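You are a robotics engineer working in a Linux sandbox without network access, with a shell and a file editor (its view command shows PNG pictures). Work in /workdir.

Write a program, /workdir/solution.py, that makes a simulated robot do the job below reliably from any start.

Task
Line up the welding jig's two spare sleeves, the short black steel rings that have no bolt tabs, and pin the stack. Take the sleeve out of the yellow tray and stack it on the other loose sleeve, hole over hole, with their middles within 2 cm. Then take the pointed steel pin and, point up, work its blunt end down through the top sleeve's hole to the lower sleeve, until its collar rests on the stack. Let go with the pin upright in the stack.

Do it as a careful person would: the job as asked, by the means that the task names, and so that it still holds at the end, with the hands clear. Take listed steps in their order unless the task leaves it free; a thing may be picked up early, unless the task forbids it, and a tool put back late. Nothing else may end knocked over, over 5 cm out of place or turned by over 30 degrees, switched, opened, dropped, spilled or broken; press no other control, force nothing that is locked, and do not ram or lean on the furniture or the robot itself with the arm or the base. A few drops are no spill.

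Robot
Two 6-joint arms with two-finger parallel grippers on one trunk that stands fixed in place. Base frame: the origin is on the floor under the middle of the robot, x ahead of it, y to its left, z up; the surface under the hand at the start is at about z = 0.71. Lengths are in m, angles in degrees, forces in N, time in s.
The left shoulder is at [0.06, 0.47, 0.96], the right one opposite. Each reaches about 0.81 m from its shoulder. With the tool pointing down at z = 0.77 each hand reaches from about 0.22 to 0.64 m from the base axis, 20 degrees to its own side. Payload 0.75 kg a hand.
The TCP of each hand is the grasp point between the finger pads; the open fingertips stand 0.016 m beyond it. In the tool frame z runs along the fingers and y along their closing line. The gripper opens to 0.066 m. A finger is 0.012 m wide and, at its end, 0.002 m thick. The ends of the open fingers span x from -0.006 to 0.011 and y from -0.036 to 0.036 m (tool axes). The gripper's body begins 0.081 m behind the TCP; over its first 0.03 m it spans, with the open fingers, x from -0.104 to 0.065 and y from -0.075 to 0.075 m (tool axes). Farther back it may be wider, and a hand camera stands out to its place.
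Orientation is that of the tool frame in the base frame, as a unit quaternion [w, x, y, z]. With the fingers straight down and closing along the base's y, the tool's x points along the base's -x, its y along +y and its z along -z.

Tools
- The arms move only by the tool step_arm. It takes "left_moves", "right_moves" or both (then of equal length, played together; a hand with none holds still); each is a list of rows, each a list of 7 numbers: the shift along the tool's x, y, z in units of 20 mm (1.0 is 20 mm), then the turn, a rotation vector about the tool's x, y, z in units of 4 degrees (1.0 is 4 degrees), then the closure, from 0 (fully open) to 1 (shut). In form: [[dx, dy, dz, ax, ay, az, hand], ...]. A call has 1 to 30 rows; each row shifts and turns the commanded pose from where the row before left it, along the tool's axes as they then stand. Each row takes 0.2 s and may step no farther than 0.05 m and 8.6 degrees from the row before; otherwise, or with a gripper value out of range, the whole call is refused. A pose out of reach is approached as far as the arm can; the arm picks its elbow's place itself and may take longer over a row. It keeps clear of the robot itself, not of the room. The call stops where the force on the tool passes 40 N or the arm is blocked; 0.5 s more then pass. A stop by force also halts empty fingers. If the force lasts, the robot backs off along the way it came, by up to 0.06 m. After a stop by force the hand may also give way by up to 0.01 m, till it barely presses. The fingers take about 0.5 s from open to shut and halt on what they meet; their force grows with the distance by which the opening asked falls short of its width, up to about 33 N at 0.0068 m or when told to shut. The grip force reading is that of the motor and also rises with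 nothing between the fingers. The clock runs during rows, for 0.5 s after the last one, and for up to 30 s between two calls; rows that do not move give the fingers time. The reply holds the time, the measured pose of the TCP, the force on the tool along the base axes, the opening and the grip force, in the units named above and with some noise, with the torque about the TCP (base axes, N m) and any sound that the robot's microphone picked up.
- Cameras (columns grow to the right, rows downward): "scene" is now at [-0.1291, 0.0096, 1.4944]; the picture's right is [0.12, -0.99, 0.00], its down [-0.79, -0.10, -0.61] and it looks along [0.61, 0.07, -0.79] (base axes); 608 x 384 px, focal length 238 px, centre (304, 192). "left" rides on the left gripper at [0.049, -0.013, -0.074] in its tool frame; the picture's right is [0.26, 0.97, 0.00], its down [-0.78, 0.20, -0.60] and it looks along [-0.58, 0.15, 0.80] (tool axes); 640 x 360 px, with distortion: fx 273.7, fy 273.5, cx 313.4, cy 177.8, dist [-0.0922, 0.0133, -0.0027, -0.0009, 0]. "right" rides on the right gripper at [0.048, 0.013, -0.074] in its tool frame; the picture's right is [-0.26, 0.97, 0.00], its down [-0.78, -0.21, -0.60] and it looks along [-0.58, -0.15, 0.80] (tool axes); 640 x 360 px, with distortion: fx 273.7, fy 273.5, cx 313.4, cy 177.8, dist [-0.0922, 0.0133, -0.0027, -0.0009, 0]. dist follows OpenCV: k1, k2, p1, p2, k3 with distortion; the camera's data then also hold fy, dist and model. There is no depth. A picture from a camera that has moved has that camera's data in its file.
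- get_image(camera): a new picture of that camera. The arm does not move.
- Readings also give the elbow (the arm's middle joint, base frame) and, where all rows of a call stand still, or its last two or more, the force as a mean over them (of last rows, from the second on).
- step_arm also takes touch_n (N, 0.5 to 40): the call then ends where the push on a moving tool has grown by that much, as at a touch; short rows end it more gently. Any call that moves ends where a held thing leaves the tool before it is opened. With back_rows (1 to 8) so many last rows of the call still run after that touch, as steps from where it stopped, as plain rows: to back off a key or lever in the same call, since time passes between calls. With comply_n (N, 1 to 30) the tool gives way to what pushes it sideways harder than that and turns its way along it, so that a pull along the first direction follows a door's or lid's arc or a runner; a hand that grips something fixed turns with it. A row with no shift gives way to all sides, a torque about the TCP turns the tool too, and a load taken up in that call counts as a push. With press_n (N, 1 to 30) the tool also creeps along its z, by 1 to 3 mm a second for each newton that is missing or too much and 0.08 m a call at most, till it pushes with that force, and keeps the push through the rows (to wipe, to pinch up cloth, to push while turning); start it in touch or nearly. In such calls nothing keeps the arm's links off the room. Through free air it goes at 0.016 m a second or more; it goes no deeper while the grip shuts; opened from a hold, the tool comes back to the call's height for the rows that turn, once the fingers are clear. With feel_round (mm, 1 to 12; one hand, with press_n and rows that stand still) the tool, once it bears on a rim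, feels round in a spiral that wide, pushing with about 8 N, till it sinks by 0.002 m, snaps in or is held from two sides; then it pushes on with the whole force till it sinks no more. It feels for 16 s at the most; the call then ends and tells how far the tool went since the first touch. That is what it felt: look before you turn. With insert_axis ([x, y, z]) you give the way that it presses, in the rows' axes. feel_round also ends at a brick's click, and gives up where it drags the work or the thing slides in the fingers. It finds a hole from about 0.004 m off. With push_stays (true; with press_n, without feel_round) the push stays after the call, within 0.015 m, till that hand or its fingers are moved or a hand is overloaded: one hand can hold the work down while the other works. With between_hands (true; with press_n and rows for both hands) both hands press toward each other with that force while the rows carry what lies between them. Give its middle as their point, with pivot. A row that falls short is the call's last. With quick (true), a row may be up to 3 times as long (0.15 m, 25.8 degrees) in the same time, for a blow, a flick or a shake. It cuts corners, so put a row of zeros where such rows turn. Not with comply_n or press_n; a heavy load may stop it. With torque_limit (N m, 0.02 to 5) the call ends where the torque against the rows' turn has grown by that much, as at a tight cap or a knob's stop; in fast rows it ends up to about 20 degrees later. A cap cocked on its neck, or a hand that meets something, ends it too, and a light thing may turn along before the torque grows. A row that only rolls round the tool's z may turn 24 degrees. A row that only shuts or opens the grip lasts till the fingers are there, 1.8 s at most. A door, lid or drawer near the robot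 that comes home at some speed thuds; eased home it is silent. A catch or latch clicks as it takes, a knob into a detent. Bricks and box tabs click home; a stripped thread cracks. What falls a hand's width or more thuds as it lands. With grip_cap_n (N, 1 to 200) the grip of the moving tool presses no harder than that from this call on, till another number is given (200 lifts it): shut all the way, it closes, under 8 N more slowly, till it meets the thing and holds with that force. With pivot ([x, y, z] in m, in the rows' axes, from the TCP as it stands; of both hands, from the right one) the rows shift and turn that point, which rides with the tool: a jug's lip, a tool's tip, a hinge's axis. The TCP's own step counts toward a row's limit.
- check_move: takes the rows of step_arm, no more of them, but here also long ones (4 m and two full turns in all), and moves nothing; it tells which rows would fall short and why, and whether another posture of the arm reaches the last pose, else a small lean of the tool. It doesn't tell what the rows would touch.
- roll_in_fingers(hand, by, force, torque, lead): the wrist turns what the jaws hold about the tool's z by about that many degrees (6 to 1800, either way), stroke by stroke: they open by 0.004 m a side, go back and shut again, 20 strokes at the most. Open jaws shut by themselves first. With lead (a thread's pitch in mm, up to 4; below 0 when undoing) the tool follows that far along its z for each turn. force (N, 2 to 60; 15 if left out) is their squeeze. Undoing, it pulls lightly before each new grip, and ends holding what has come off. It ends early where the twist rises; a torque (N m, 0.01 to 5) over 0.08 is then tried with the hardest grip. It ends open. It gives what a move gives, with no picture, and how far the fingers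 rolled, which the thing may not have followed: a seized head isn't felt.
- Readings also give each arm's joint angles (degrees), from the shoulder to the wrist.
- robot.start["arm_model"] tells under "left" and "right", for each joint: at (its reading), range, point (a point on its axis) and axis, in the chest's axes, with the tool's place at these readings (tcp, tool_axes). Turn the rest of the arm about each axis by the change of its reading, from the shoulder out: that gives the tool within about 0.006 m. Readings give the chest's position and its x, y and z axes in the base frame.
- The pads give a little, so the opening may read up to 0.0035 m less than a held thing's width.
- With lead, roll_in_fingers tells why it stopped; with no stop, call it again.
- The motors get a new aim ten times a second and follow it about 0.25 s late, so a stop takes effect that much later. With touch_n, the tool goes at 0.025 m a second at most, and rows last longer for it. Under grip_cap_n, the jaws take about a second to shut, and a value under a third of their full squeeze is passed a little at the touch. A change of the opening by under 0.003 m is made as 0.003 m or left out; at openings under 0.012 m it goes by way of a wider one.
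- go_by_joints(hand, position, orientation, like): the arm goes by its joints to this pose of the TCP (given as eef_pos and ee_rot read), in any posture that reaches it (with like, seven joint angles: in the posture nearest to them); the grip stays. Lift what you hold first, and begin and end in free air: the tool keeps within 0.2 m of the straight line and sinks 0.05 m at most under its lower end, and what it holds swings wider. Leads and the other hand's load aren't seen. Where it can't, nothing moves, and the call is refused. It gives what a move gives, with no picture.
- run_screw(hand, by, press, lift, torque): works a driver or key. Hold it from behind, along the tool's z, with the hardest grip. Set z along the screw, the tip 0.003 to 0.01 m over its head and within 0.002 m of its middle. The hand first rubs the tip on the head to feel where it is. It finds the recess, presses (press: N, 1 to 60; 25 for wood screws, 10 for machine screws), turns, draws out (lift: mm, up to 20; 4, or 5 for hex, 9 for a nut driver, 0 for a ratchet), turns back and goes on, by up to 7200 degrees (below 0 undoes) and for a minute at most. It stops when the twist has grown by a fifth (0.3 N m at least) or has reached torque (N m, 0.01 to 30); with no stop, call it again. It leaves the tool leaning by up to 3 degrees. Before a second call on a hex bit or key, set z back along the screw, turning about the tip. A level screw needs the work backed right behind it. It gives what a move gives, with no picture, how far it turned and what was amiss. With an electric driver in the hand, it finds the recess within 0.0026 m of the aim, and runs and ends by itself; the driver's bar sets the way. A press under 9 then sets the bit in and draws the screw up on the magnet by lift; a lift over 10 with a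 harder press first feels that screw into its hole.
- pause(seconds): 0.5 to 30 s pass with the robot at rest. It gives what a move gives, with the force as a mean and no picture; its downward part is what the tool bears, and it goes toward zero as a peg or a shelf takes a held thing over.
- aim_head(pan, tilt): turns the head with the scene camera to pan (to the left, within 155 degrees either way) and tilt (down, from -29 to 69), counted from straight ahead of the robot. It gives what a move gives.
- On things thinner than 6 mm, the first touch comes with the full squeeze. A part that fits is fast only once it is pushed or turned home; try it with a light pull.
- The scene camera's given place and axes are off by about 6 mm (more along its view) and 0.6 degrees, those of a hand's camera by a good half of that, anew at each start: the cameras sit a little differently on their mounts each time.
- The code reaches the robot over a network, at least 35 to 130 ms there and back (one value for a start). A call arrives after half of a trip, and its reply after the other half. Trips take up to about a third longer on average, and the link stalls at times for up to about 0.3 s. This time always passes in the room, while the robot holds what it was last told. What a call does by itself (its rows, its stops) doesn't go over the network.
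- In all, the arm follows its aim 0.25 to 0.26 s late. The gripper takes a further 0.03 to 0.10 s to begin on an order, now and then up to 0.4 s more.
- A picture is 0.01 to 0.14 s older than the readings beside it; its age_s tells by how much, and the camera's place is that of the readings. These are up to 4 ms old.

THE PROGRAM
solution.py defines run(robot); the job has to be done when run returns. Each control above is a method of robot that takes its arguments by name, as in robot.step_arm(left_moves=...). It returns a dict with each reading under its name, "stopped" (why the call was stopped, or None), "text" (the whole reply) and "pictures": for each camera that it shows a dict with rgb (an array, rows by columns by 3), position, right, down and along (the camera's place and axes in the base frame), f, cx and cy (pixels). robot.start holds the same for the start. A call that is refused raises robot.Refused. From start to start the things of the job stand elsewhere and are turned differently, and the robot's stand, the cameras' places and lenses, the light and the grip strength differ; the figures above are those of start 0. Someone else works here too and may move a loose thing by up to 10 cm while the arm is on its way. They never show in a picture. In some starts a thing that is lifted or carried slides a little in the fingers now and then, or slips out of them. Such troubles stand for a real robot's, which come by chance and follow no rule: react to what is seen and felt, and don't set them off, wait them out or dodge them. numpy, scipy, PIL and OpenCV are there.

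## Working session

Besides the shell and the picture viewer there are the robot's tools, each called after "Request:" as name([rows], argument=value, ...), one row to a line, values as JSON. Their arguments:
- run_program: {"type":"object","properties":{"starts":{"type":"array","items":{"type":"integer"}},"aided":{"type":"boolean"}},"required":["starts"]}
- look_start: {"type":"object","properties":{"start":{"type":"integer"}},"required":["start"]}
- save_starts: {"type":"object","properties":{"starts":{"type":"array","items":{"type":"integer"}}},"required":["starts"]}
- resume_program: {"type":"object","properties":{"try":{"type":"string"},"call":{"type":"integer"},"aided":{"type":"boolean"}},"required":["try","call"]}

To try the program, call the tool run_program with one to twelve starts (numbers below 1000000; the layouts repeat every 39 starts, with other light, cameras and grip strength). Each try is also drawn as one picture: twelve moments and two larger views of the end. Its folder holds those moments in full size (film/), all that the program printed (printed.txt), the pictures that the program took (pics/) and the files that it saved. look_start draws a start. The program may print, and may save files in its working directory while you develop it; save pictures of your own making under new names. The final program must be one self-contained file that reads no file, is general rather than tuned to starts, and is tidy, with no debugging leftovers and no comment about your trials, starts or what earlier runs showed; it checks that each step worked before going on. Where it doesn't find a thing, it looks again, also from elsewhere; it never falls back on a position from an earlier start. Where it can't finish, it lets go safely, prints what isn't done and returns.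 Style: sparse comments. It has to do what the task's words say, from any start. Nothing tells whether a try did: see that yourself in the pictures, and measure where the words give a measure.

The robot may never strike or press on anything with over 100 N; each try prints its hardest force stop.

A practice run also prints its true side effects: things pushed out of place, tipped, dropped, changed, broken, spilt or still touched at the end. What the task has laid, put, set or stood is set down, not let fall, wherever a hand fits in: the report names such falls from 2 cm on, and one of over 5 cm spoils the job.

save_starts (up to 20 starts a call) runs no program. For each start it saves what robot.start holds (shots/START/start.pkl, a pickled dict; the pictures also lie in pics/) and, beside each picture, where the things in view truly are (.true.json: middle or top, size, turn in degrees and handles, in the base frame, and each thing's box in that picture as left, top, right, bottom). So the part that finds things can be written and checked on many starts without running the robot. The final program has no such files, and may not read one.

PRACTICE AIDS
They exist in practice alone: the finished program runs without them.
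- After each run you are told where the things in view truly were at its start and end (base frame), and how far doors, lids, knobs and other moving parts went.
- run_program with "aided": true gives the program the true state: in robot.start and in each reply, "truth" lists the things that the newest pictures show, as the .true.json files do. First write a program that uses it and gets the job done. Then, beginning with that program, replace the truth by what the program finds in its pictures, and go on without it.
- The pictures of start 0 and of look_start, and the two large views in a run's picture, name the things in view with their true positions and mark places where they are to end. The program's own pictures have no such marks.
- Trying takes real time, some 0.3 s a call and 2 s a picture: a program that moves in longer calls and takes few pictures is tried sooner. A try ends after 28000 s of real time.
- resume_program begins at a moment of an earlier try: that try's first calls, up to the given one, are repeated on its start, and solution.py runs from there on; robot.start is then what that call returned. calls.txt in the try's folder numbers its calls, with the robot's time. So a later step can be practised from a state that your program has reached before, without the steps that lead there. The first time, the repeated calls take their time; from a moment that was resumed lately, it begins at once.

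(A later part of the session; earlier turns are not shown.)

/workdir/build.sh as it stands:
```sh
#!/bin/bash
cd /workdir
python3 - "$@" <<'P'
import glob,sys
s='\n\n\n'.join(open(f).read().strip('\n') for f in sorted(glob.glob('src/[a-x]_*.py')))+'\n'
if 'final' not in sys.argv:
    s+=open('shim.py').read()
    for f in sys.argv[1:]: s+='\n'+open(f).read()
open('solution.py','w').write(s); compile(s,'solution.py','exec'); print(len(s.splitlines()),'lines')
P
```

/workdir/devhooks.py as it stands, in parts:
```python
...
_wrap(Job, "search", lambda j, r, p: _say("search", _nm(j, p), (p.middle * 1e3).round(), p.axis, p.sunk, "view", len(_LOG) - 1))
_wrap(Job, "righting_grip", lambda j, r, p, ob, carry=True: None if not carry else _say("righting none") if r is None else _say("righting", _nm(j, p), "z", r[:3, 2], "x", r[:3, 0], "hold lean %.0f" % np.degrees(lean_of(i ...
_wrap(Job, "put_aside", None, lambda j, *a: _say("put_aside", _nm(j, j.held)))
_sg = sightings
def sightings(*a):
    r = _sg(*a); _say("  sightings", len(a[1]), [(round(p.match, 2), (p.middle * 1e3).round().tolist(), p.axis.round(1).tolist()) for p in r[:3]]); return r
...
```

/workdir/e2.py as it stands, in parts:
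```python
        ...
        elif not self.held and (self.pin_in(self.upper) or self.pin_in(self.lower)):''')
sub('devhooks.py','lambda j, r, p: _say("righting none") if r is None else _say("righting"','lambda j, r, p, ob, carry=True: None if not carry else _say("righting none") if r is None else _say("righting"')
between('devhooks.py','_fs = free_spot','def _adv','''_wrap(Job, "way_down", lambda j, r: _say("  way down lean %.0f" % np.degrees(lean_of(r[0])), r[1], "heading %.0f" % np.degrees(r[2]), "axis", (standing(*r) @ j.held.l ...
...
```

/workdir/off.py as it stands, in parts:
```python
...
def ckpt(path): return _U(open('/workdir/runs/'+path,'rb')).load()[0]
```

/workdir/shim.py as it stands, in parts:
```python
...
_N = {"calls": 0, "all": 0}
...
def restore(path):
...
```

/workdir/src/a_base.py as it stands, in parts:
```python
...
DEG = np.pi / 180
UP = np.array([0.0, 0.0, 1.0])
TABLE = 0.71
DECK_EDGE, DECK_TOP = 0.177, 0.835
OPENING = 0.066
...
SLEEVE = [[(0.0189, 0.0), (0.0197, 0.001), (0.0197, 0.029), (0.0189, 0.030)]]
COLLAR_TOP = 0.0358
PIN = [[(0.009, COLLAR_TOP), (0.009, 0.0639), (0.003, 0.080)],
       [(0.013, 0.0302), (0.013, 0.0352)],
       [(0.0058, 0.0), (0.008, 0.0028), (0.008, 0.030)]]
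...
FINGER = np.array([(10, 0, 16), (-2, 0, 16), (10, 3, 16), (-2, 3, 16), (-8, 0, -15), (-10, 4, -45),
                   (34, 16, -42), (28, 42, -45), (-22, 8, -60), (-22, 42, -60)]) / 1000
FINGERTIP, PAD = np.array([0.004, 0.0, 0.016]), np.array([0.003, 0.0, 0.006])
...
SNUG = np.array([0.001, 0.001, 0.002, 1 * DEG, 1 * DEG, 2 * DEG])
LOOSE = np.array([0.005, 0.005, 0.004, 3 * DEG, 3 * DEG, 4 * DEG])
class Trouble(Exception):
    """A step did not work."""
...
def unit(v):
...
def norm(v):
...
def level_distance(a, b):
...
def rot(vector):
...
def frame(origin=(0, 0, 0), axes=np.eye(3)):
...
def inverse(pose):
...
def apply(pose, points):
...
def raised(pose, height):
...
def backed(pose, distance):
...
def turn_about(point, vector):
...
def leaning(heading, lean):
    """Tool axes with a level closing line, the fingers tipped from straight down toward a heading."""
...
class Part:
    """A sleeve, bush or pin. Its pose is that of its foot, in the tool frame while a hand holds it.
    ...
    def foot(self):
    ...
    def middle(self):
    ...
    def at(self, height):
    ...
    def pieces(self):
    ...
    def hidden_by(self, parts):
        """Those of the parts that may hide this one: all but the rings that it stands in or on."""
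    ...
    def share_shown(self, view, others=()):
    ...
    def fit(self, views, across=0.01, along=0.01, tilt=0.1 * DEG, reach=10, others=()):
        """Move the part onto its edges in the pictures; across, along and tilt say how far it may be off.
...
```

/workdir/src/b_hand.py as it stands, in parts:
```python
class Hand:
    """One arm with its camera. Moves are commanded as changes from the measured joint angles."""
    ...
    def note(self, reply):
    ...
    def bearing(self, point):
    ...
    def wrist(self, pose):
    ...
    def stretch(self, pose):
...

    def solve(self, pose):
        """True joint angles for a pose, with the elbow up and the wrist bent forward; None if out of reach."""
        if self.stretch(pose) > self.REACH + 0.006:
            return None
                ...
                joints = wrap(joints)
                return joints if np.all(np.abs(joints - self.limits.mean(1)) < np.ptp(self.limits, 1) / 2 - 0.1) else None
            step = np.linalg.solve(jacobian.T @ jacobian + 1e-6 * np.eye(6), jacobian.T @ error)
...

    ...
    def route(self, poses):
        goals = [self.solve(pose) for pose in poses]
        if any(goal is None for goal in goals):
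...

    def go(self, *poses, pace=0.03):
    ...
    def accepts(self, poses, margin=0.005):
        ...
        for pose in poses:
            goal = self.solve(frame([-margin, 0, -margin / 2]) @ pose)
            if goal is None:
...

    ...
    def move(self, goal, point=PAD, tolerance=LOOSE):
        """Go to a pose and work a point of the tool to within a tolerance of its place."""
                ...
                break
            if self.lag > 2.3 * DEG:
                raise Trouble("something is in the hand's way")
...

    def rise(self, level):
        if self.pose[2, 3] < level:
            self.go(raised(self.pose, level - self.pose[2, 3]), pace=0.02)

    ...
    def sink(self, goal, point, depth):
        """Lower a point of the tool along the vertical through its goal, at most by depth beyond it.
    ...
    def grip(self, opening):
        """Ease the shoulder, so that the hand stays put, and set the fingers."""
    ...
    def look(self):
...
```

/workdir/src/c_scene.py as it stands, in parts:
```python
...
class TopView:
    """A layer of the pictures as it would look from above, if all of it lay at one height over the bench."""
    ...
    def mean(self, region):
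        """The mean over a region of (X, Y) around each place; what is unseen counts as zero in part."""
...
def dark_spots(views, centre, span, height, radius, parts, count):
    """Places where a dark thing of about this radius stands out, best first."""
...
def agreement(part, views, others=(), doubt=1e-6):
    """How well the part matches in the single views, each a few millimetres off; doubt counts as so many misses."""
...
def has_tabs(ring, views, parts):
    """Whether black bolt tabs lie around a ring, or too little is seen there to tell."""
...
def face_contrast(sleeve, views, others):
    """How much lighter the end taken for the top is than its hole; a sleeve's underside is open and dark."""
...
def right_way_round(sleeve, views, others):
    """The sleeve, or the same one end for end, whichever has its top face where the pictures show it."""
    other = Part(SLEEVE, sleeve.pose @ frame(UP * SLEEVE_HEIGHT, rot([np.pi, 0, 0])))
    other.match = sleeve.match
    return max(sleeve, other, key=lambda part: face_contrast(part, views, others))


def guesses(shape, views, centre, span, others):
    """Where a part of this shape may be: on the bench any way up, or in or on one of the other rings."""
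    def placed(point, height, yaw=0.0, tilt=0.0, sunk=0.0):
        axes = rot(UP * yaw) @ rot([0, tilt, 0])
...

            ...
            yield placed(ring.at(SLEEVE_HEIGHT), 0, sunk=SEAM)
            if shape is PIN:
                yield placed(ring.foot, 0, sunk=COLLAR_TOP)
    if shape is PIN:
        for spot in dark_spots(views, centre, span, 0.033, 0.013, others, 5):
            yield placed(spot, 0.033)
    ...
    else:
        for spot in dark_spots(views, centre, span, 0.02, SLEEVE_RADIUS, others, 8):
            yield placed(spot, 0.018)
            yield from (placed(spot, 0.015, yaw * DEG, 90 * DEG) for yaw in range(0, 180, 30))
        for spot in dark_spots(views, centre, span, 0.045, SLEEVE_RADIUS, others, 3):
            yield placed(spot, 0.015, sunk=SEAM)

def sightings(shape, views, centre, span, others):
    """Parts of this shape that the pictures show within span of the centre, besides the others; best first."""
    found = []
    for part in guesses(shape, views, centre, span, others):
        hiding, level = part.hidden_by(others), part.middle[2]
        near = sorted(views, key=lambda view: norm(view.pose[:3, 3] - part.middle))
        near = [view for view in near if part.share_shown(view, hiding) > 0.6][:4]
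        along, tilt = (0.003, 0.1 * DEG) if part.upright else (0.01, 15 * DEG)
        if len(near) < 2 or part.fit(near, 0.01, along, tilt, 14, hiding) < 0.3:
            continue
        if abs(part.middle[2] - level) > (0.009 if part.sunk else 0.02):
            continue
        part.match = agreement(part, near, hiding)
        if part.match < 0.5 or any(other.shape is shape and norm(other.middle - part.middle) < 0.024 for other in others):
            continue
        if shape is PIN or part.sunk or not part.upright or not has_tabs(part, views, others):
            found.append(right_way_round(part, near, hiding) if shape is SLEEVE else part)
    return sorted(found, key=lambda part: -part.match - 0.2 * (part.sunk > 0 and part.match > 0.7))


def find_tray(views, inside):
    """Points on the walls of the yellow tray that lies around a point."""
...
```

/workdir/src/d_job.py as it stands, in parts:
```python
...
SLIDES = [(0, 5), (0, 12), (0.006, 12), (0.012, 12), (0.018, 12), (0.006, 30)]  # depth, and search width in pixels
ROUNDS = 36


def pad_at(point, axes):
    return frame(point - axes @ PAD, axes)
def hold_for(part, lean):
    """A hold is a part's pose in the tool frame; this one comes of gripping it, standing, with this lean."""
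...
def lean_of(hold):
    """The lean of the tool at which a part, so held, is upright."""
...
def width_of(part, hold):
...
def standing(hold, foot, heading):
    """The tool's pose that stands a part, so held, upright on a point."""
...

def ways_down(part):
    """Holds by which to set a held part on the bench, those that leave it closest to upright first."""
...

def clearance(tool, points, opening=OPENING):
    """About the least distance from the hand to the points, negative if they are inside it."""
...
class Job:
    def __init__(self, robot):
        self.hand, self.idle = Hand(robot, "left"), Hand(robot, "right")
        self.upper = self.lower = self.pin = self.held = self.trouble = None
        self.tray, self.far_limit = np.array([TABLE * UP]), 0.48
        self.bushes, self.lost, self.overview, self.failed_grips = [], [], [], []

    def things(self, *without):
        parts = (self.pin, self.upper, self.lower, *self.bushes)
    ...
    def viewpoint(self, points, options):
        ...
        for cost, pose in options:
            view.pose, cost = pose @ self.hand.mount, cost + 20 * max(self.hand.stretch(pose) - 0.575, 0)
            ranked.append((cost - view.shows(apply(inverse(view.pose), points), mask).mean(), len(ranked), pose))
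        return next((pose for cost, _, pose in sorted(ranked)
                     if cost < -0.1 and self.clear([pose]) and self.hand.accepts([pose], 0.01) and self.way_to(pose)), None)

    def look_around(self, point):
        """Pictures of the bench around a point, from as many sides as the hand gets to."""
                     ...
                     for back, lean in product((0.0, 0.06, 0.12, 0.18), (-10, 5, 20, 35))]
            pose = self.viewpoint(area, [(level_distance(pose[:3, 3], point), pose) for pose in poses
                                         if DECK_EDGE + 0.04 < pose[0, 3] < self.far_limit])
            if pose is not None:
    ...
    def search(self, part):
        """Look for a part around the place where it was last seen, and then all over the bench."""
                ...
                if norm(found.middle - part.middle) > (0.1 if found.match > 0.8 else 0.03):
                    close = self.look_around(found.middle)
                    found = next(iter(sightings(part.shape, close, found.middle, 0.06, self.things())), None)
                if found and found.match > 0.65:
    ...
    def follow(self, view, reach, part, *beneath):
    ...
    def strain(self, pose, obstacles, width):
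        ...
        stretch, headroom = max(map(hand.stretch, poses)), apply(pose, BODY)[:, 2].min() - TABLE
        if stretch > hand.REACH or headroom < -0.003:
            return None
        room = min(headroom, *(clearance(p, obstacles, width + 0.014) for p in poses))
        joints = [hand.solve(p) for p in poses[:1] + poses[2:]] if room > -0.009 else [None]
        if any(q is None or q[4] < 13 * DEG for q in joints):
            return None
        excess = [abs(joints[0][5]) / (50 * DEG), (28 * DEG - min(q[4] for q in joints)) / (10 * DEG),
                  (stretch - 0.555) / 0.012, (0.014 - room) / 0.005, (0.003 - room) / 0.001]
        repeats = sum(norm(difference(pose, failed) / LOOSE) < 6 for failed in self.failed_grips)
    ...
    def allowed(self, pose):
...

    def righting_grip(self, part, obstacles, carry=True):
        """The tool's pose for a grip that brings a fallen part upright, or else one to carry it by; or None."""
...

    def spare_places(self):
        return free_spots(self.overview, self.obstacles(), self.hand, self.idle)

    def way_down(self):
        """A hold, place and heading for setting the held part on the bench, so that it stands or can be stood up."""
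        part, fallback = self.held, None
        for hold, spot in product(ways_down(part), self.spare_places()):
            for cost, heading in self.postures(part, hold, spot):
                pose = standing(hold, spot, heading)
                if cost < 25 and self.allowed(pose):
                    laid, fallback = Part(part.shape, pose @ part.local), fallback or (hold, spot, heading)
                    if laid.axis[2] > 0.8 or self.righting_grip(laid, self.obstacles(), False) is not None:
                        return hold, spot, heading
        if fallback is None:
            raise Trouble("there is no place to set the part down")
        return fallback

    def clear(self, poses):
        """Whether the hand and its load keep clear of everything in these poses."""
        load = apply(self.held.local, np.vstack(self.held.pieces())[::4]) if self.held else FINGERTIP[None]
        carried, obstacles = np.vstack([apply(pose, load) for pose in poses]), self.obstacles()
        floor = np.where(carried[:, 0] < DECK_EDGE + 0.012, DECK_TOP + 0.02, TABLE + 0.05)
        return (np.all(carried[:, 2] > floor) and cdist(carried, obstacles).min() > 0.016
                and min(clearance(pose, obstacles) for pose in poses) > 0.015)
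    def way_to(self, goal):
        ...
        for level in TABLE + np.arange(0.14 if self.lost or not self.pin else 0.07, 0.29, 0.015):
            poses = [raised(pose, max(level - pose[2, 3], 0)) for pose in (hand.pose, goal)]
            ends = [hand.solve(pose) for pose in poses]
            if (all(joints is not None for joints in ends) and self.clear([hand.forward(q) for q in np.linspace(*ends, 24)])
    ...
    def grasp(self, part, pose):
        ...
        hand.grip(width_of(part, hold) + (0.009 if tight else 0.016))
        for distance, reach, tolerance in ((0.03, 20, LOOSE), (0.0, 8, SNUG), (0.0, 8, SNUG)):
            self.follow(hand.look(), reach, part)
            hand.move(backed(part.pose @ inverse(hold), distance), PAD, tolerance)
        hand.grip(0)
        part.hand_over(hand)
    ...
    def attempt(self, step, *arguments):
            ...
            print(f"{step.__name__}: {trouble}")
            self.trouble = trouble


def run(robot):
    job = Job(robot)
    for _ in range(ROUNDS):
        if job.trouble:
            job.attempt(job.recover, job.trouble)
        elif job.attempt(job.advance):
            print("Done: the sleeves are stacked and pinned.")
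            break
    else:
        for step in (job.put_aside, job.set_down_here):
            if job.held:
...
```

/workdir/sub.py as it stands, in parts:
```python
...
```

View /workdir/v/a.png

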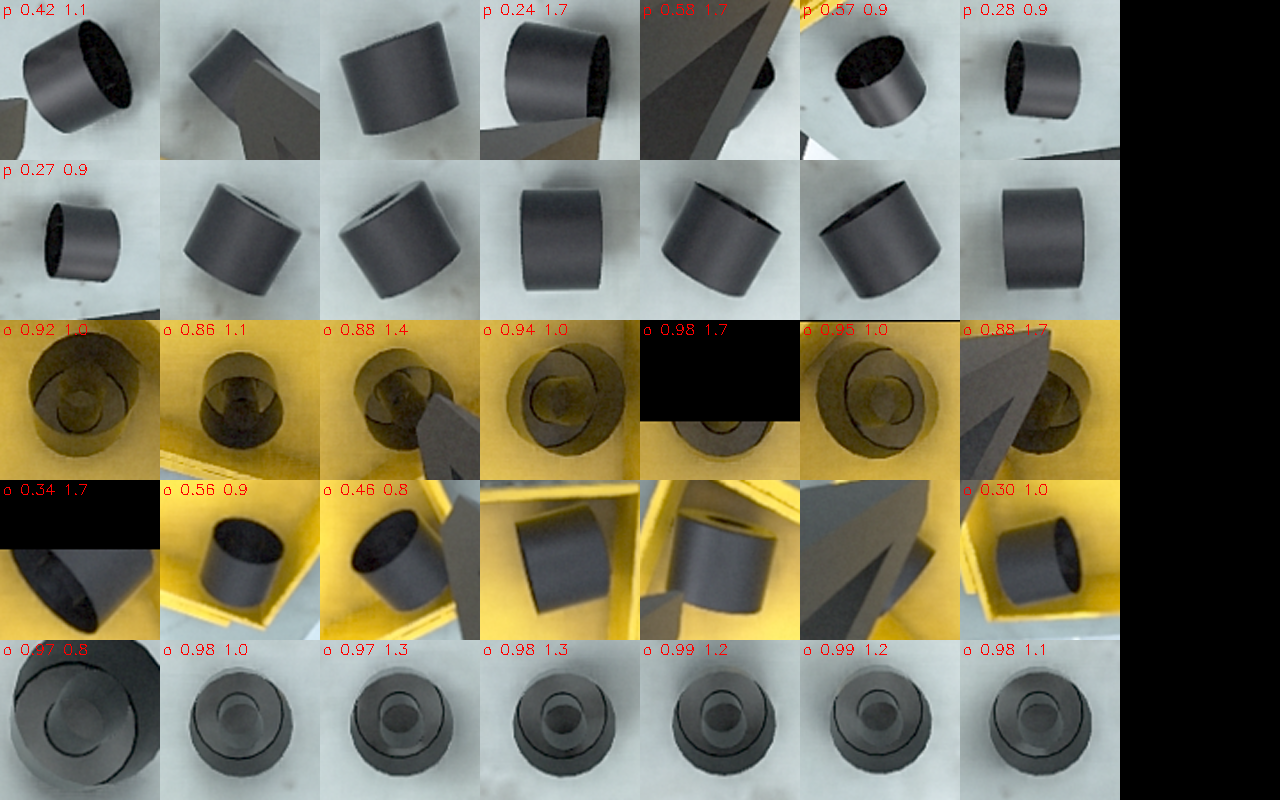

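```bash
cd /workdir && grep -n "v12[0-9] held" runs/028_start33/dev.txt | cut -c1-150; ls runs/028_start33 | grep ck_ | sort -t_ -k2 -n | tr '\n' ' '; cat > t36.py <<'E'
from off import *
j=ckpt('028_start33/ck_556.pkl'); j.failed_grips=[]; pin=j.pin; j.lost=[pin]
print(np.array(j.spare_places()))
for lean in (-62,-56,-50,50,56,62):
    hold=hold_for(pin,lean*DEG)
    for spot in j.spare_places()[:2]+[np.array([.45,0,.71]),np.array([.3,.0,.71]),np.array([.55,.0,.71])]:
        f=j.postures(pin,hold,spot); print(lean,spot[:2],[(round(c),round(np.degrees(h-j.hand.bearing(spot)))) for c,h in f[:7]])
E
python3 t36.py; grep -c check_move runs/028_start33/calls.txt; sed -n 745,775p runs/028_start33/calls.txt | cut -c1-100 | awk '{print $1,$2,$3,$4}' | tr '\n' ';'
```

```text
170:  v123 held [-41.4   0.6  41.8] ax [-59.2   0.5] m [0.84, 0.83, 0.84, 0.22, 0.13, 0.82] gap 0.0168 z 739.9
ck_0.pkl ck_25.pkl ck_62.pkl ck_126.pkl ck_183.pkl ck_215.pkl ck_275.pkl ck_308.pkl ck_361.pkl ck_404.pkl ck_471.pkl ck_556.pkl ck_589.pkl ck_607.pkl ck_614.pkl ck_674.pkl ck_706.pkl ck_797.pkl ck_829.pkl ck_918.pkl ck_950.pkl ck_1038.pkl ck_1070.pkl ck_1168.pkl ck_1200.pkl ck_1292.pkl ck_1324.pkl ck_1415.pkl ck_1447.pkl ck_1533.pkl [[0.36 0.1  0.71]
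 [0.4  0.13 0.71]
 [0.32 0.13 0.71]
 [0.31 0.08 0.71]]
-62 [0.36 0.1 ] []
-62 [0.4  0.13] []
-62 [0.45 0.  ] []
-62 [0.3 0. ] []
-62 [0.55 0.  ] []
-56 [0.36 0.1 ] [(2, -150), (2, -140), (3, -130), (3, -120), (3, -110), (12, -160), (71, -100)]
-56 [0.4  0.13] [(2, -140), (3, -130), (3, -120), (4, -110), (56, 130), (65, -150), (129, 140)]
-56 [0.45 0.  ] [(3, 160), (3, 150), (3, 140), (4, 130), (4, 120), (11, 170), (77, -170)]
-56 [0.3 0. ] [(2, 170), (2, -170), (2, 160), (2, -160), (2, 150), (2, -150), (3, -140)]
-56 [0.55 0.  ] [(34, 160)]
-50 [0.36 0.1 ] [(0, -150), (1, -140), (1, -130), (1, -120), (2, -110), (2, -160), (25, -90)]
-50 [0.4  0.13] [(1, -140), (1, -130), (1, -120), (4, -110), (5, -150), (36, 130), (100, 140)]
-50 [0.45 0.  ] [(2, 150), (2, 140), (2, 160), (2, 130), (2, 120), (25, -150), (26, -160)]
-50 [0.3 0. ] [(1, -160), (1, -150), (1, -140), (1, -130), (1, 160), (1, -120), (1, -110)]
-50 [0.55 0.  ] [(17, 160), (28, 150), (136, -150)]
50 [0.36 0.1 ] [(7, -80), (7, -70), (7, -90), (7, -100), (7, 60), (7, -60), (8, 50)]
50 [0.4  0.13] [(7, -80), (7, -70), (7, -90), (7, 60), (7, -60), (7, -100), (7, 50)]
50 [0.45 0.  ] [(5, -60), (5, -50), (5, -40), (5, -30), (6, -20), (28, 30), (31, 20)]
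50 [0.3 0. ] [(6, 80), (6, 70), (6, 60), (6, 50), (7, 40), (7, 90), (8, 30)]
50 [0.55 0.  ] [(3, 30), (3, -30), (3, -20), (3, 20)]
56 [0.36 0.1 ] [(8, 60), (8, 50), (9, -90), (9, -80), (9, 40), (9, -100), (9, -70)]
56 [0.4  0.13] [(8, 60), (8, 50), (9, -90), (9, -80), (9, -70), (9, -60), (10, -100)]
56 [0.45 0.  ] [(5, -60), (5, -50), (6, -40), (6, -30), (8, -20), (21, -10), (70, 10)]
56 [0.3 0. ] [(6, 80), (7, 70), (7, 60), (7, 50), (8, 40), (9, 30), (10, 20)]
56 [0.55 0.  ] [(4, 30), (4, -30), (5, -20), (5, 20)]
62 [0.36 0.1 ] [(8, 60), (9, 50), (10, 40), (11, 70), (12, 30), (21, -90), (26, -70)]
62 [0.4  0.13] [(8, 60), (10, 50), (11, 70), (15, -50), (17, 40), (21, -40), (23, -60)]
62 [0.45 0.  ] [(6, -50), (7, -40), (8, -30), (9, -20), (39, -10)]
62 [0.3 0. ] [(7, 80), (7, 70), (7, 60), (8, 50), (9, 40), (10, 30), (11, 20)]
62 [0.55 0.  ] [(5, -30), (7, 30), (8, -20), (10, -10), (10, 10), (13, 20)]
660
745 745.9 s check_move;746 746.0 s check_move;747 746.1 s check_move;748 746.3 s check_move;749 746.4 s check_move;750 746.5 s check_move;751 746.6 s check_move;752 746.8 s check_move;753 747.0 s check_move;754 747.1 s check_move;755 747.2 s check_move;756 747.3 s check_move;757 747.4 s check_move;758 747.5 s check_move;759 747.7 s check_move;760 747.8 s check_move;761 747.9 s check_move;762 748.1 s check_move;763 748.3 s check_move;764 748.4 s check_move;765 748.5 s check_move;766 748.6 s check_move;767 748.8 s check_move;768 750.4 s step_arm;769 752.6 s step_arm;770 753.7 s step_arm;771 754.7 s step_arm;772 755.7 s step_arm;773 756.8 s step_arm;774 757.8 s step_arm;775 758.8 s step_arm;
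```

```bash
cd /workdir && cat > e3.py <<'E'
from sub import *
# reach and joint margins: planning keeps a margin, moves that are under way need less
sub('b','''    def solve(self, pose):
        """True joint angles for a pose, with the elbow up and the wrist bent forward; None if out of reach."""
''','''    def lifted(self, pose, level):
        """The pose raised to a level, and drawn in if it would be out of reach there."""
        pose = raised(pose, max(level - pose[2, 3], 0))
        return frame(unit(self.shoulder - self.wrist(pose)) * max(self.stretch(pose) - self.REACH, 0)) @ pose

    def solve(self, pose, margin=0.1):
        """True joint angles for a pose, with the elbow up and the wrist bent forward; None if out of reach."""
''')
sub('b','np.ptp(self.limits, 1) / 2 - 0.1) else None','np.ptp(self.limits, 1) / 2 - margin) else None')
sub('b','goals = [self.solve(pose) for pose in poses]','goals = [self.solve(pose, 0.02) for pose in poses]')
sub('b','goal = self.solve(frame([-margin, 0, -margin / 2]) @ pose)','goal = self.solve(frame([-margin, 0, -margin / 2]) @ pose, 0.02)')
sub('b','self.go(raised(self.pose, level - self.pose[2, 3]), pace=0.02)','self.go(self.lifted(self.pose, level), pace=0.02)')
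sub('b','self.lag > 2.3 * DEG','self.lag > 2 * DEG')
sub('d','''            poses = [raised(pose, max(level - pose[2, 3], 0)) for pose in (hand.pose, goal)]
            ends = [hand.solve(pose) for pose in poses]''','''            poses = [hand.lifted(pose, level) for pose in (hand.pose, goal)]
            ends = [hand.solve(pose, 0.02) for pose in poses]''')
sub('d','''            view.pose, cost = pose @ self.hand.mount, cost + 20 * max(self.hand.stretch(pose) - 0.575, 0)
''','''            view.pose, cost = pose @ self.hand.mount, cost + 40 * max(self.hand.stretch(pose) - 0.57, 0)
''')
sub('d','''                     if cost < -0.1 and self.clear([pose]) and''','''                     if cost < -0.1 and self.hand.solve(pose) is not None and self.clear([pose])
                     and''')
sub('d','''[(level_distance(pose[:3, 3], point), pose) for pose in poses
                                         if DECK''','''[(2 * abs(level_distance((pose @ hand.mount)[:3, 3], point) - 0.12), pose)
                                         for pose in poses if DECK''')
# search
sub('c','''def guesses(shape, views, centre, span, others):
    """Where a part of this shape may be: on the bench any way up, or in or on one of the other rings."""
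''','''def guesses(shape, views, centre, span, others):
    """Where a part of this shape may be: on the bench any way up, or in or on one of the other rings."""
''')
sub('c','''    if shape is PIN:
        for spot in dark_spots(views, centre, span, 0.033, 0.013, others, 5):
            yield placed(spot, 0.033)
''','''    if shape is PIN:
        for spot in dark_spots(views, centre, span, 0.033, 0.013, others, 5) + [np.r_[centre[:2], TABLE + 0.033]]:
            yield placed(spot, 0.033)
''')
sub('c','''            yield placed(spot, 0.018)
''','''            yield placed(spot, 0.018)
            yield placed(spot, 0.012, 0, np.pi)
''')
between('c','def sightings(','def find_tray','''def sightings(shape, views, centre, span, others):
    """Parts of this shape that the pictures show within span of the centre, besides the others; best first."""
    found = []
    for part in guesses(shape, views, centre, span, others):
        hiding, level = part.hidden_by(others), part.middle[2]
        near = sorted(views, key=lambda view: norm(view.pose[:3, 3] - part.middle))
        near = [view for view in near if part.share_shown(view, hiding) > 0.6][:10]
        along, tilt = (0.003, 0.1 * DEG) if abs(part.axis[2]) > 0.97 else (0.01, 15 * DEG)
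        if len(near) < 2 or part.fit(near[:5], 0.01, along, tilt, 14, hiding) < 0.3:
            continue
        part.match = agreement(part, near[:5], hiding)
        if (part.match < 0.5 or abs(part.middle[2] - level) > (0.009 if part.sunk else 0.02)
                or any(other.shape is shape and norm(other.middle - part.middle) < 0.024 for other in others)):
            continue
        part = right_way_round(part, near, hiding) if shape is SLEEVE else part
        if shape is PIN or part.sunk or not part.upright or not has_tabs(part, views, others):
            found.append(part)
    return sorted(found, key=lambda part: -part.match - 0.2 * (part.sunk > 0 and part.match > 0.7))


''')
sub('c','''    other.match = sleeve.match
    return max(sleeve, other, key=lambda part: face_contrast(part, views, others))''','''    other.match = sleeve.match
    return sleeve if sleeve.sunk else max(sleeve, other, key=lambda part: face_contrast(part, views, others))''')
sub('d','''                    close = self.look_around(found.middle)
''','''                    close = views + self.look_around(found.middle)
''')
# grips on fallen parts
between('d','def ways_down(part):','def clearance(','''def fallen_grips(part):
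    """Grips on a fallen part, each with the angle by which the tool must then lean to bring it to the next way up."""
    on_head, floor = part.axis[2] < -0.9, part.points()[:, 2].min()
    if part.shape is PIN:
        ways = [*product([0.056], (0, 180), LEANS, [0]), *product([0.012], (0, 180), (-15, 0, 15), [0])]
    elif on_head:
        ways = product([0.012], range(0, 360, 15), LEANS, [0])
    else:
        ways = product([0.015], (0, 90, 180, 270), LEANS, (0, -12, 12, -24, 24))
    for height, turn, lean, roll in ways:
        axes = leaning(np.arctan2(part.axis[1], part.axis[0]) + turn * DEG, lean * DEG)
        pose = pad_at(part.at(height), rot(part.axis * roll * DEG) @ axes)
        tips = np.vstack([(FINGER + [0, 0.027, 0]) * [1, side, 1] for side in (1, -1)])
        rise = max(floor + 0.003 - apply(pose, tips)[:, 2].min(), 0)
        if rise < 0.009 and not (roll and turn % 180):
            angle = np.arccos(-pose[:3, 2] @ part.axis) / DEG - 90 * on_head
            yield raised(pose, rise), 90 if part.shape is PIN and height < COLLAR_TOP else angle


def ways_down(part):
    """Lists of holds by which to set a held part on the bench: to stand, to lie, and to stand on its head."""
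    hold, corners = part.local, apply(part.local, np.vstack(part.pieces()))
    for tilt, play in ((0, 0), (98, 15)) if part.shape is PIN else ((0, 24), (90, 20), (180, 20)):
        holds = [hold] if tilt == 0 and abs(hold[1, 2]) < 0.4 else []
        errors = {lean: abs(np.arccos(leaning(0, lean * DEG)[2] @ hold[:3, 2]) / DEG - tilt) for lean in range(-44, 53, 8)}
        for lean in sorted(errors, key=lambda lean: errors[lean] + 0.2 * abs(lean - 10))[:3]:
            if errors[lean] < play:
                axes = leaning(0, lean * DEG)
                points = corners @ axes.T
                holds.append(frame(np.r_[points[:, :2].mean(axis=0), points[:, 2].min()] @ axes, axes.T))
        yield tilt, holds


''')
sub('d','ROUNDS = 36','LEANS = (-42, -36, -30, -15, 0, 15, 30, 36, 42, 48, 54)\nROUNDS, SETBACKS = 70, 16')
sub('d','''        if stretch > hand.REACH or headroom < -0.003:
            return None
        room = min(headroom, *(clearance(p, obstacles, width + 0.014) for p in poses))
        joints = [hand.solve(p) for p in poses[:1] + poses[2:]] if room > -0.009 else [None]
''','''        if stretch > hand.REACH or headroom < -0.004:
            return None
        room = min(clearance(p, obstacles, width + 0.014) for p in poses)
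        joints = [hand.solve(p) for p in poses[:1] + poses[2:]] if room > -0.003 else [None]
''')
sub('d','(0.014 - room) / 0.005, (0.003 - room) / 0.001]','(0.014 - min(room, headroom)) / 0.005, (0.003 - room) / 0.001]')
between('d','    def righting_grip(self','    def spare_places(','''    def righting_grip(self, part, obstacles, most=np.inf):
        """The tool's pose for a grip that brings a fallen part upright, or else one to carry it by; or None."""
        options = []
        for pose, angle in fallen_grips(part):
            cost = (max(angle - 44, 0) / 4) ** 2 if angle < 61 else 28 + 10 * (1 + pose[2, 2])
            strain = self.strain(pose, obstacles, width_of(part, inverse(pose) @ part.pose)) if cost < most else None
            if strain is not None:
                options.append((cost + strain + 10 * abs(pose[2, 1]), len(options), pose))
        return next((pose for cost, _, pose in sorted(options) if cost < most and self.allowed(pose)), None)

''')
between('d','    def way_down(self','    def clear(','''    def way_down(self):
        """A hold, place and heading for setting the held part on the bench, so that it stands or can be stood up."""
        part, spots, obstacles = self.held, self.spare_places(), self.obstacles()
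        for tilt, holds in ways_down(part):
            fallback = None
            for hold, spot in product(holds, spots):
                for cost, heading in self.postures(part, hold, spot):
                    pose = standing(hold, spot, heading)
                    axis = pose[:3, :3] @ part.local[:3, 2]
                    laid = resting(part.shape, spot, np.arctan2(axis[1], axis[0]), tilt * DEG)
                    good = cost < 25 and (not tilt or self.righting_grip(laid, obstacles, 12) is not None)
                    if (good or not fallback) and self.allowed(pose):
                        fallback = hold, spot, heading
                        if good:
                            return fallback
            if fallback:
                return fallback
        raise Trouble("there is no place to set the part down")

''')
sub('d','''def pad_at(''','''def resting(shape, spot, yaw, tilt):
    """A part on a spot of the bench, with its axis tipped toward a heading."""
    part = Part(shape, frame(spot, rot(UP * yaw) @ rot([0, tilt, 0])))
    points = part.points()
    return Part(shape, frame(spot - np.r_[points[:, :2].mean(axis=0), points[:, 2].min()]) @ part.local)


def pad_at(''')
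sub('d','''        for distance, reach, tolerance in ((0.03, 20, LOOSE), (0.0, 8, SNUG), (0.0, 8, SNUG)):
            self.follow(hand.look(), reach, part)
            hand.move(backed(part.pose @ inverse(hold), distance), PAD, tolerance)
''','''        for distance in (0.03, 0.0, 0.0) if part.upright else (0.04, 0.025, 0.012, 0.0, 0.0):
            self.follow(hand.look(), 20 if distance > 0.025 else 8, part)
            hand.move(backed(part.pose @ inverse(hold), distance), PAD, LOOSE if distance else SNUG)
        if part.shape is PIN and not part.upright:
            hand.sink(hand.pose, PAD, 0.008)
''')
sub('d','''    job = Job(robot)
    for _ in range(ROUNDS):
        if job.trouble:
            job.attempt(job.recover, job.trouble)
        elif job.attempt(job.advance):
            print("Done: the sleeves are stacked and pinned.")
            break
    else:
''','''    job, done = Job(robot), False
    while not done and job.steps < ROUNDS and job.setbacks < SETBACKS:
        if job.trouble:
            job.attempt(job.recover, job.trouble)
        else:
            done = job.attempt(job.advance)
    if done:
        print("Done: the sleeves are stacked and pinned.")
    else:
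''')
sub('d','''        self.trouble = None
        try:''','''        self.trouble, self.steps = None, self.steps + 1
        try:''')
sub('d','''            self.trouble = trouble
''','''            self.trouble, self.setbacks = trouble, self.setbacks + 1
''')
sub('d','''self.failed_grips = [], [], [], []
''','''self.failed_grips = [], [], [], []
        self.steps = self.setbacks = 0
''')
sub('d','ROUNDS, SETBACKS = 70, 16','STEPS, SETBACKS = 70, 16'); sub('d','job.steps < ROUNDS','job.steps < STEPS')
sub('devhooks.py','lambda j, r, p, ob, carry=True: None if not carry else','lambda j, r, p, ob, most=None: None if most else')
E
python3 e3.py && ./build.sh && cat > mc.py <<'E'
# offline Monte Carlo of the righting plans, with a box model of the deck
from off import *
import multiprocessing as mp
G=np.array(list(product(np.linspace(-.104,.065,3),np.linspace(-.075,.075,3),np.linspace(-.111,-.081,2)))+list(product((-.04,.04),(-.04,.04),(-.15,-.2,-.24))))
def accepts(self,poses,margin=.005):
    self.n=getattr(self,'n',0)+1
    for p in poses:
        if self.solve(p,.02) is None: return False
        q=apply(p,G)
        if np.any((q[:,0]<DECK_EDGE+margin+.015)&(q[:,2]<DECK_TOP+margin+.015)): return False
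    return True
Hand.accepts=accepts
def one(a):
    d,seed=a; rng=np.random.default_rng(seed)
    j=ckpt(d); j.failed_grips=[]; up=j.upper.foot.copy(); pin0=j.pin.foot.copy(); kind=['pin','tray','lie','head'][seed%4]
    part=j.pin if kind=='pin' else j.upper
    if kind=='pin': j.upper.local=raised(j.lower.local,.03)
    ob=j.obstacles(part)
    for _ in range(500):
        a0=pin0 if kind=='pin' else up
        spot=(up+rng.uniform(-.1,.1,3) if kind=='tray' else a0+(j.lower.foot-a0)*rng.uniform(0,1)+rng.normal(0,.04,3)); spot[2]=TABLE
        c=j.tray[:4].mean(0); ins=np.all(np.abs(spot-c)[:2]<[.1,.075]); spot[2]+=.004*ins
        if kind=='tray' and not ins: continue
        p=resting(part.shape,spot,rng.uniform(0,7),{'pin':98,'head':180}.get(kind,90)*DEG)
        if cdist(p.points(),ob).min()>.003 and spot[0]>.22 and min(level_distance(spot,r.foot) for r in j.things(part))>.03: break
    part.local=p.local; part.sunk=0; s='%s %s %s yaw %.0f:'%(d[4:12],kind,spot[:2],np.degrees(np.arctan2(p.axis[1],p.axis[0]))); t=time.time()
    for it in range(5):
        for k in range(2):
            pose=j.righting_grip(part,j.obstacles(part))
            if pose is not None: break
            j.hand,j.idle=j.idle,j.hand
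        else: return s+' NO GRIP'
        hold=inverse(pose)@part.pose; w=width_of(part,hold); room=clearance(pose,j.obstacles(part),w+.014)
        hold=turn_about(PAD,[0,rng.normal(0,2)*DEG,0])@hold
        part.local,part.holder,j.held=hold,j.hand,part
        try: hd,spot,heading=j.way_down()
        except Trouble: return s+' NO WAY DOWN'
        ax=(standing(hd,spot,heading)@hold)[:3,2]; tilt=np.degrees(np.arccos(np.clip(ax[2],-1,1)))
        s+=' [%s%s hold %.0f room %.0f -> %.0f]'%(j.hand.side[0],' roll' if abs(pose[2,1])>.1 else '',np.degrees(lean_of(hold)),room*1e3,tilt)
        part.holder=j.held=None
        if tilt<30: return s+' ok %.0fs %d'%(time.time()-t,getattr(j.hand,'n',0))
        part.local=resting(part.shape,spot,np.arctan2(ax[1],ax[0])+rng.normal(0,.1),(180 if tilt>150 else 98 if part.shape is PIN else 90)*DEG).local
    return s+' LOOP'
if __name__=='__main__':
    D=[sorted(glob.glob(d+'/ck_*'),key=lambda f:int(f.split('_')[-1][:-4]))[1][5:] for d in sorted(glob.glob('runs/025_start*'))]
    with mp.Pool(2) as P:
        for s in P.imap(one,[(D[k//4%len(D)],k) for k in range(int(sys.argv[1]),int(sys.argv[2]))]): print(s,flush=True)
E
OMP_NUM_THREADS=1 timeout 560 python3 mc.py 0 48
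```

```text
1401 lines
start0/c pin [0.4  0.04] yaw -34: [l hold 99 room 33 -> 95] [l hold -48 room 6 -> 0] ok 2s 30
start0/c tray [0.3  0.24] yaw -58: [l hold 61 room 4 -> 9] ok 1s 26
start0/c lie [0.31 0.13] yaw -119: [l roll hold -52 room 2 -> 8] ok 1s 16
start0/c head [0.22 0.22] yaw 38: NO GRIP
start11/ pin [0.33 0.06] yaw -116: NO WAY DOWN
start11/ tray [0.3  0.25] yaw -162: NO WAY DOWN
start11/ lie [0.29 0.17] yaw -19: [l hold -54 room 1 -> 18] ok 1s 7
start11/ head [0.31 0.04] yaw 120: [l hold -146 room 3 -> 102] [l roll hold 123 room 19 -> 95] [l hold 119 room 24 -> 91] [l roll hold 121 room 14 -> 93] [l roll hold 118 room 15 -> 90] LOOP
start13/ pin [ 0.3  -0.03] yaw -11: [l hold 98 room 11 -> 94] [l hold 115 room 17 -> 103] [l hold 116 room 13 -> 96] [l hold 113 room 13 -> 101] [l hold 116 room 13 -> 96] LOOP
start13/ tray [0.28 0.09] yaw -121: [l hold -122 room 4 -> 94] [l hold 106 room 25 -> 94] [l hold 103 room 36 -> 91] [l hold 104 room 35 -> 92] [l hold 103 room 32 -> 91] LOOP
start13/ lie [0.26 0.13] yaw 24: [l hold 46 room 2 -> 0] ok 1s 4
start13/ head [0.28 0.15] yaw 59: [l hold 143 room 3 -> 91] [l hold 120 room 15 -> 92] [l hold 101 room 33 -> 89] [l hold 105 room 30 -> 93] [l hold 105 room 33 -> 93] LOOP
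start17/ pin [0.41 0.09] yaw -16: [l hold 98 room 16 -> 94] [l hold 94 room 20 -> 98] [l hold 96 room 17 -> 100] [l hold 100 room 30 -> 96] [l hold 98 room 24 -> 94] LOOP
start17/ tray [0.36 0.3 ] yaw 105: [l roll hold -45 room 0 -> 9] ok 1s 12
start17/ lie [0.24 0.01] yaw -103: [l roll hold 107 room -2 -> 87] [l hold -53 room 10 -> 17] ok 3s 75
start17/ head [0.3  0.23] yaw 31: [l hold 137 room 6 -> 93] [l hold 91 room 33 -> 87] [l hold -54 room 11 -> 18] ok 8s 53
start19/ pin [0.41 0.01] yaw -111: [l hold 112 room 20 -> 100] [l hold 97 room 35 -> 93] [l hold 97 room 35 -> 101] [l hold 96 room 30 -> 100] [l hold 100 room 30 -> 96] LOOP
start19/ tray [0.31 0.17] yaw -14: [l hold 91 room 9 -> 87] [l hold -55 room 11 -> 19] ok 3s 86
start19/ lie [0.23 0.07] yaw 29: [l roll hold -46 room 0 -> 18] ok 1s 47
start19/ head [0.32 0.06] yaw 125: [l hold -147 room 3 -> 177] [l hold -145 room 10 -> 109] [l hold -23 room 40 -> 90] [l hold -47 room 3 -> 19] ok 10s 216
start2/c pin [0.39 0.07] yaw 180: [l hold -113 room 2 -> 101] [l hold -99 room 30 -> 95] [l hold -100 room 28 -> 96] [l hold -97 room 29 -> 101] [l hold -99 room 38 -> 95] LOOP
start2/c tray [0.29 0.2 ] yaw 36: [l hold -94 room 10 -> 90] [l hold -50 room 4 -> 22] ok 2s 49
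start2/c lie [ 0.35 -0.09] yaw -137: [l roll hold -104 room 20 -> 92] [l hold -50 room 11 -> 22] ok 2s 80
start2/c head [ 0.3  -0.05] yaw -98: [l hold -142 room 16 -> 106] [l hold 72 room 31 -> 90] [l hold -52 room 10 -> 88] [l hold -55 room 11 -> 91] [l hold -51 room 11 -> 23] ok 8s 210
start23/ pin [0.57 0.06] yaw -134: NO GRIP
start23/ tray [0.45 0.26] yaw 120: [l hold 55 room 2 -> 0] ok 1s 9
start23/ lie [0.3  0.14] yaw -34: [l roll hold 53 room 5 -> 0] ok 1s 9
start23/ head [0.45 0.07] yaw 13: [l hold 138 room 6 -> 102] [l roll hold -46 room 16 -> 2] ok 5s 19
start28/ pin [ 0.37 -0.13] yaw 20: [r hold 85 room 18 -> 0] ok 1s 3
start28/ tray [0.26 0.16] yaw 96: [l roll hold -106 room 10 -> 94] [l hold -57 room 9 -> 13] ok 3s 66
start28/ lie [0.33 0.06] yaw -46: [l hold 80 room 7 -> 92] [l hold -51 room 4 -> 7] ok 2s 24
start28/ head [ 0.35 -0.11] yaw -88: [l hold -137 room 29 -> 93] [l hold 91 room 37 -> 87] [l roll hold -50 room 3 -> 6] ok 6s 60
start30/ pin [ 0.44 -0.11] yaw -176: [r hold -99 room 34 -> 95] [r hold -41 room 18 -> 0] ok 1s 6
start30/ tray [0.37 0.09] yaw 102: [l hold 45 room 2 -> 9] ok 1s 2
start30/ lie [0.33 0.18] yaw -166: [l hold 73 room 7 -> 90] [l hold -53 room 4 -> 17] ok 4s 6
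start30/ head [0.41 0.05] yaw 39: [l hold -138 room 4 -> 94] [l hold 120 room 8 -> 92] [l hold 121 room 9 -> 93] [l hold 116 room 9 -> 88] [l hold 120 room 7 -> 92] LOOP
start36/ pin [0.55 0.16] yaw -86: [l hold -98 room 4 -> 102] [l hold -50 room 11 -> 0] ok 3s 65
start36/ tray [0.42 0.3 ] yaw -78: [l roll hold 56 room 6 -> 0] ok 1s 21
start36/ lie [0.44 0.12] yaw -25: [l hold 93 room 14 -> 89] [l roll hold 56 room 26 -> 0] ok 2s 22
start36/ head [0.45 0.12] yaw -128: [l hold 139 room 29 -> 103] [l roll hold -44 room 10 -> 0] ok 10s 205
start5/c pin [ 0.38 -0.03] yaw -83: [l hold 111 room 24 -> 99] [l hold 101 room 30 -> 97] [l hold 97 room 30 -> 101] [l hold 98 room 30 -> 94] [l hold 97 room 30 -> 101] LOOP
start5/c tray [0.34 0.19] yaw -118: [l roll hold -108 room 2 -> 88] [l hold -49 room 3 -> 13] ok 4s 112
start5/c lie [0.34 0.03] yaw 38: [l hold -51 room 3 -> 15] ok 1s 30
start5/c head [0.39 0.01] yaw -125: [l hold -136 room 25 -> 92] [l hold 90 room 37 -> 86] [l hold -52 room 10 -> 16] ok 18s 275
start6/c pin [0.51 0.1 ] yaw 79: [l hold -61 room 1 -> 0] ok 0s 2
start6/c tray [0.36 0.14] yaw -34: [l hold 60 room 8 -> 16] ok 1s 13
start6/c lie [ 0.51 -0.09] yaw 15: [r hold 102 room 16 -> 90] [r roll hold -43 room 17 -> 0] ok 3s 6
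start6/c head [0.35 0.04] yaw 72: [l hold 165 room 3 -> 177] [l hold -143 room 9 -> 99] [l hold 94 room 37 -> 90] [l hold 57 room 5 -> 13] ok 5s 62
```

```bash
cd /workdir && cat > t37.py <<'E'
from mc import *
j=ckpt('025_start13/ck_25.pkl'); j.failed_grips=[]; h=j.hand; far=np.array([[0,0,0.]])
print(np.array(j.spare_places())[:,:2], h.wrist_length)
for lean in (48,):
  for x in (.28,.33,.38,.43,.48,.53):
    for y in (-.1,0,.1,.2):
        s=''
        for hd in range(-180,180,10):
            pose=pad_at(np.array([x,y,.726]),leaning(hd*DEG,lean*DEG)); c=j.strain(pose,far,.018)
            s+='.' if c is None else 'd' if not j.allowed(pose) else str(min(int(c/2),9))
        print(lean,x,y,'\t',s[:9],s[9:18],s[18:27],s[27:])
E
python3 t37.py; python3 - <<'E'
import sys; sys.path.insert(0,'/workdir')
from off import *
j=ckpt('025_start13/ck_25.pkl')
top=TopView(j.overview,'shade',(0.45,0.0),0.25,0.0)
distance = np.hypot(top.X, top.Y)
rough = np.abs(top.mean(distance < 0.003) - top.mean(distance < 0.01)) > 0.06
im=np.uint8(np.clip(top.values*170,0,255)); im=cv2.cvtColor(im,cv2.COLOR_GRAY2BGR); im[rough,2]=255; im[top.known<.5,0]=255
cv2.imwrite('/workdir/v/a.png',cv2.resize(im[::-1,::-1],None,fx=2.4,fy=2.4))
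E
```

```text
[[ 0.33 -0.05]
 [ 0.33 -0.1 ]
 [ 0.38 -0.1 ]
 [ 0.53 -0.01]] 0.19971374514539553
48 0.28 -0.1 	 ......222 3...dddd. ......... .........
48 0.28 0 	 ...333333 4d..ddddd ddd...... .........
48 0.28 0.1 	 444334444 5.....ddd ddddddd.. .........
48 0.28 0.2 	 544444455 ......... ddddddddd 55.....55
48 0.33 -0.1 	 .......22 23..dddd. ......... .........
48 0.33 0 	 ....22333 34d.ddddd ddd...... .........
48 0.33 0.1 	 ..3333344 45d...ddd dddddd... .........
48 0.33 0.2 	 444444444 5........ dddddddd4 45......5
48 0.38 -0.1 	 ......... 12...dd.. ......... .........
48 0.38 0 	 ......222 335..dddd dd....... .........
48 0.38 0.1 	 ...333333 445...ddd ddddd3... .........
48 0.38 0.2 	 ..4444444 455.....d ddddd4444 .........
48 0.43 -0.1 	 ......... ..2..1... ......... .........
48 0.43 0 	 .......22 223...322 2........ .........
48 0.43 0.1 	 .....3333 3345..543 33333.... .........
48 0.43 0.2 	 ....33333 4445...55 44433333. .........
48 0.48 -0.1 	 ......... ......... ......... .........
48 0.48 0 	 ......... 222...322 2........ .........
48 0.48 0.1 	 .......22 23346.543 3222..... .........
48 0.48 0.2 	 .....3333 33445..54 4333333.. .........
48 0.53 -0.1 	 ......... ......... ......... .........
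48 0.53 0 	 ......... ..12..21. ......... .........
48 0.53 0.1 	 ......... 2223...32 222...... .........
48 0.53 0.2 	 .......22 333346.64 333322... .........
```

View /workdir/v/a.png

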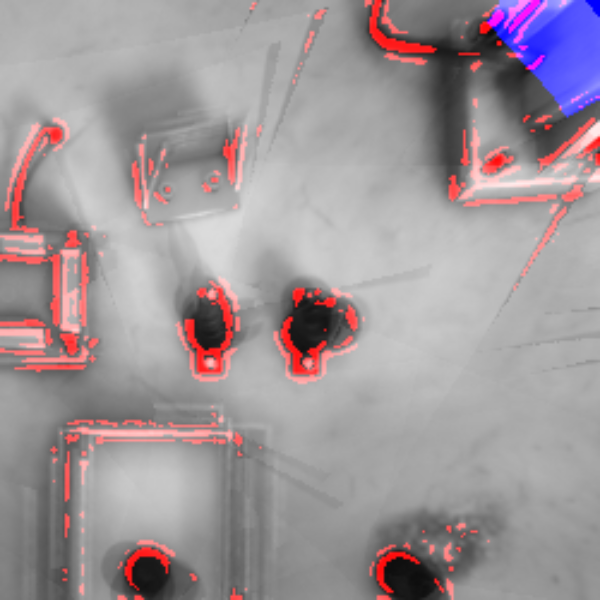

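```bash
cd /workdir && cat > exp10.py <<'E'
def experiment(robot):
    job = restore("028_start33/ck_404.pkl"); job.failed_grips = []; job.steps = job.setbacks = 0
    hand, pin = job.hand, job.pin
    def truth():
        return [(t["centre"], t.get("tilt")) for t in hand.robot.get_image(camera="left")["truth"] if t["name"] == "locating pin"]
    job.search(pin)
    for cap in eval(open("/workdir/caps.txt").read()):
        yaw = np.arctan2(pin.axis[1], pin.axis[0])
        opts = [pad_at(pin.at(0.054) * [1, 1, 0] + 0.724 * UP, leaning(yaw + t, l * DEG)) for t in (0, np.pi) for l in (0, 10, -10, 20)]
        pose = next(p for p in opts if job.strain(p, job.obstacles(pin), .018) is not None)
        hold = inverse(pose) @ pin.pose
        job.travel(backed(pose, 0.07)); hand.grip(0.034)
        for distance in (0.03, 0.0, 0.0):
            job.follow(hand.look(), 20 if distance > 0.025 else 8, pin)
            hand.move(backed(pin.pose @ inverse(hold), distance), PAD, LOOSE if distance else SNUG)
        hand.sink(hand.pose, PAD, 0.008)
        hand.grip(0.034); hand.closure = 1.0
        r = robot.step_arm(left_moves=[[0] * 6 + [1.0]] * 12, grip_cap_n=cap); hand.note(r)
        print("cap", cap, "gap", hand.gap, "force", r["left_finger_force"], truth())
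        start = hand.pose
        try:
            for k in range(1, 8):
                hand.move(raised(start, 0.009 * k), PAD, SNUG * [2, 2, 1.5, 2, 2, 2])
                print("  z %.1f" % (hand.pose[2, 3] * 1e3), hand.gap, _N["last"]["left_finger_force"], truth())
            robot.pause(seconds=3); print("  pause", truth())
            hand.sink(start, PAD, 0.0)
        except Trouble as t: print(t)
        r = robot.step_arm(left_moves=[[0] * 6 + [1.0]], grip_cap_n=200); hand.note(r)
        hand.grip(OPENING); print("  after", truth()); hand.rise(TABLE + .12)
        job.lost.append(pin); job.search(pin)
        if pin.upright: break
E
echo "[5,3,2,1]" > caps.txt; ./build.sh exp10.py
```

```text
1433 lines
```

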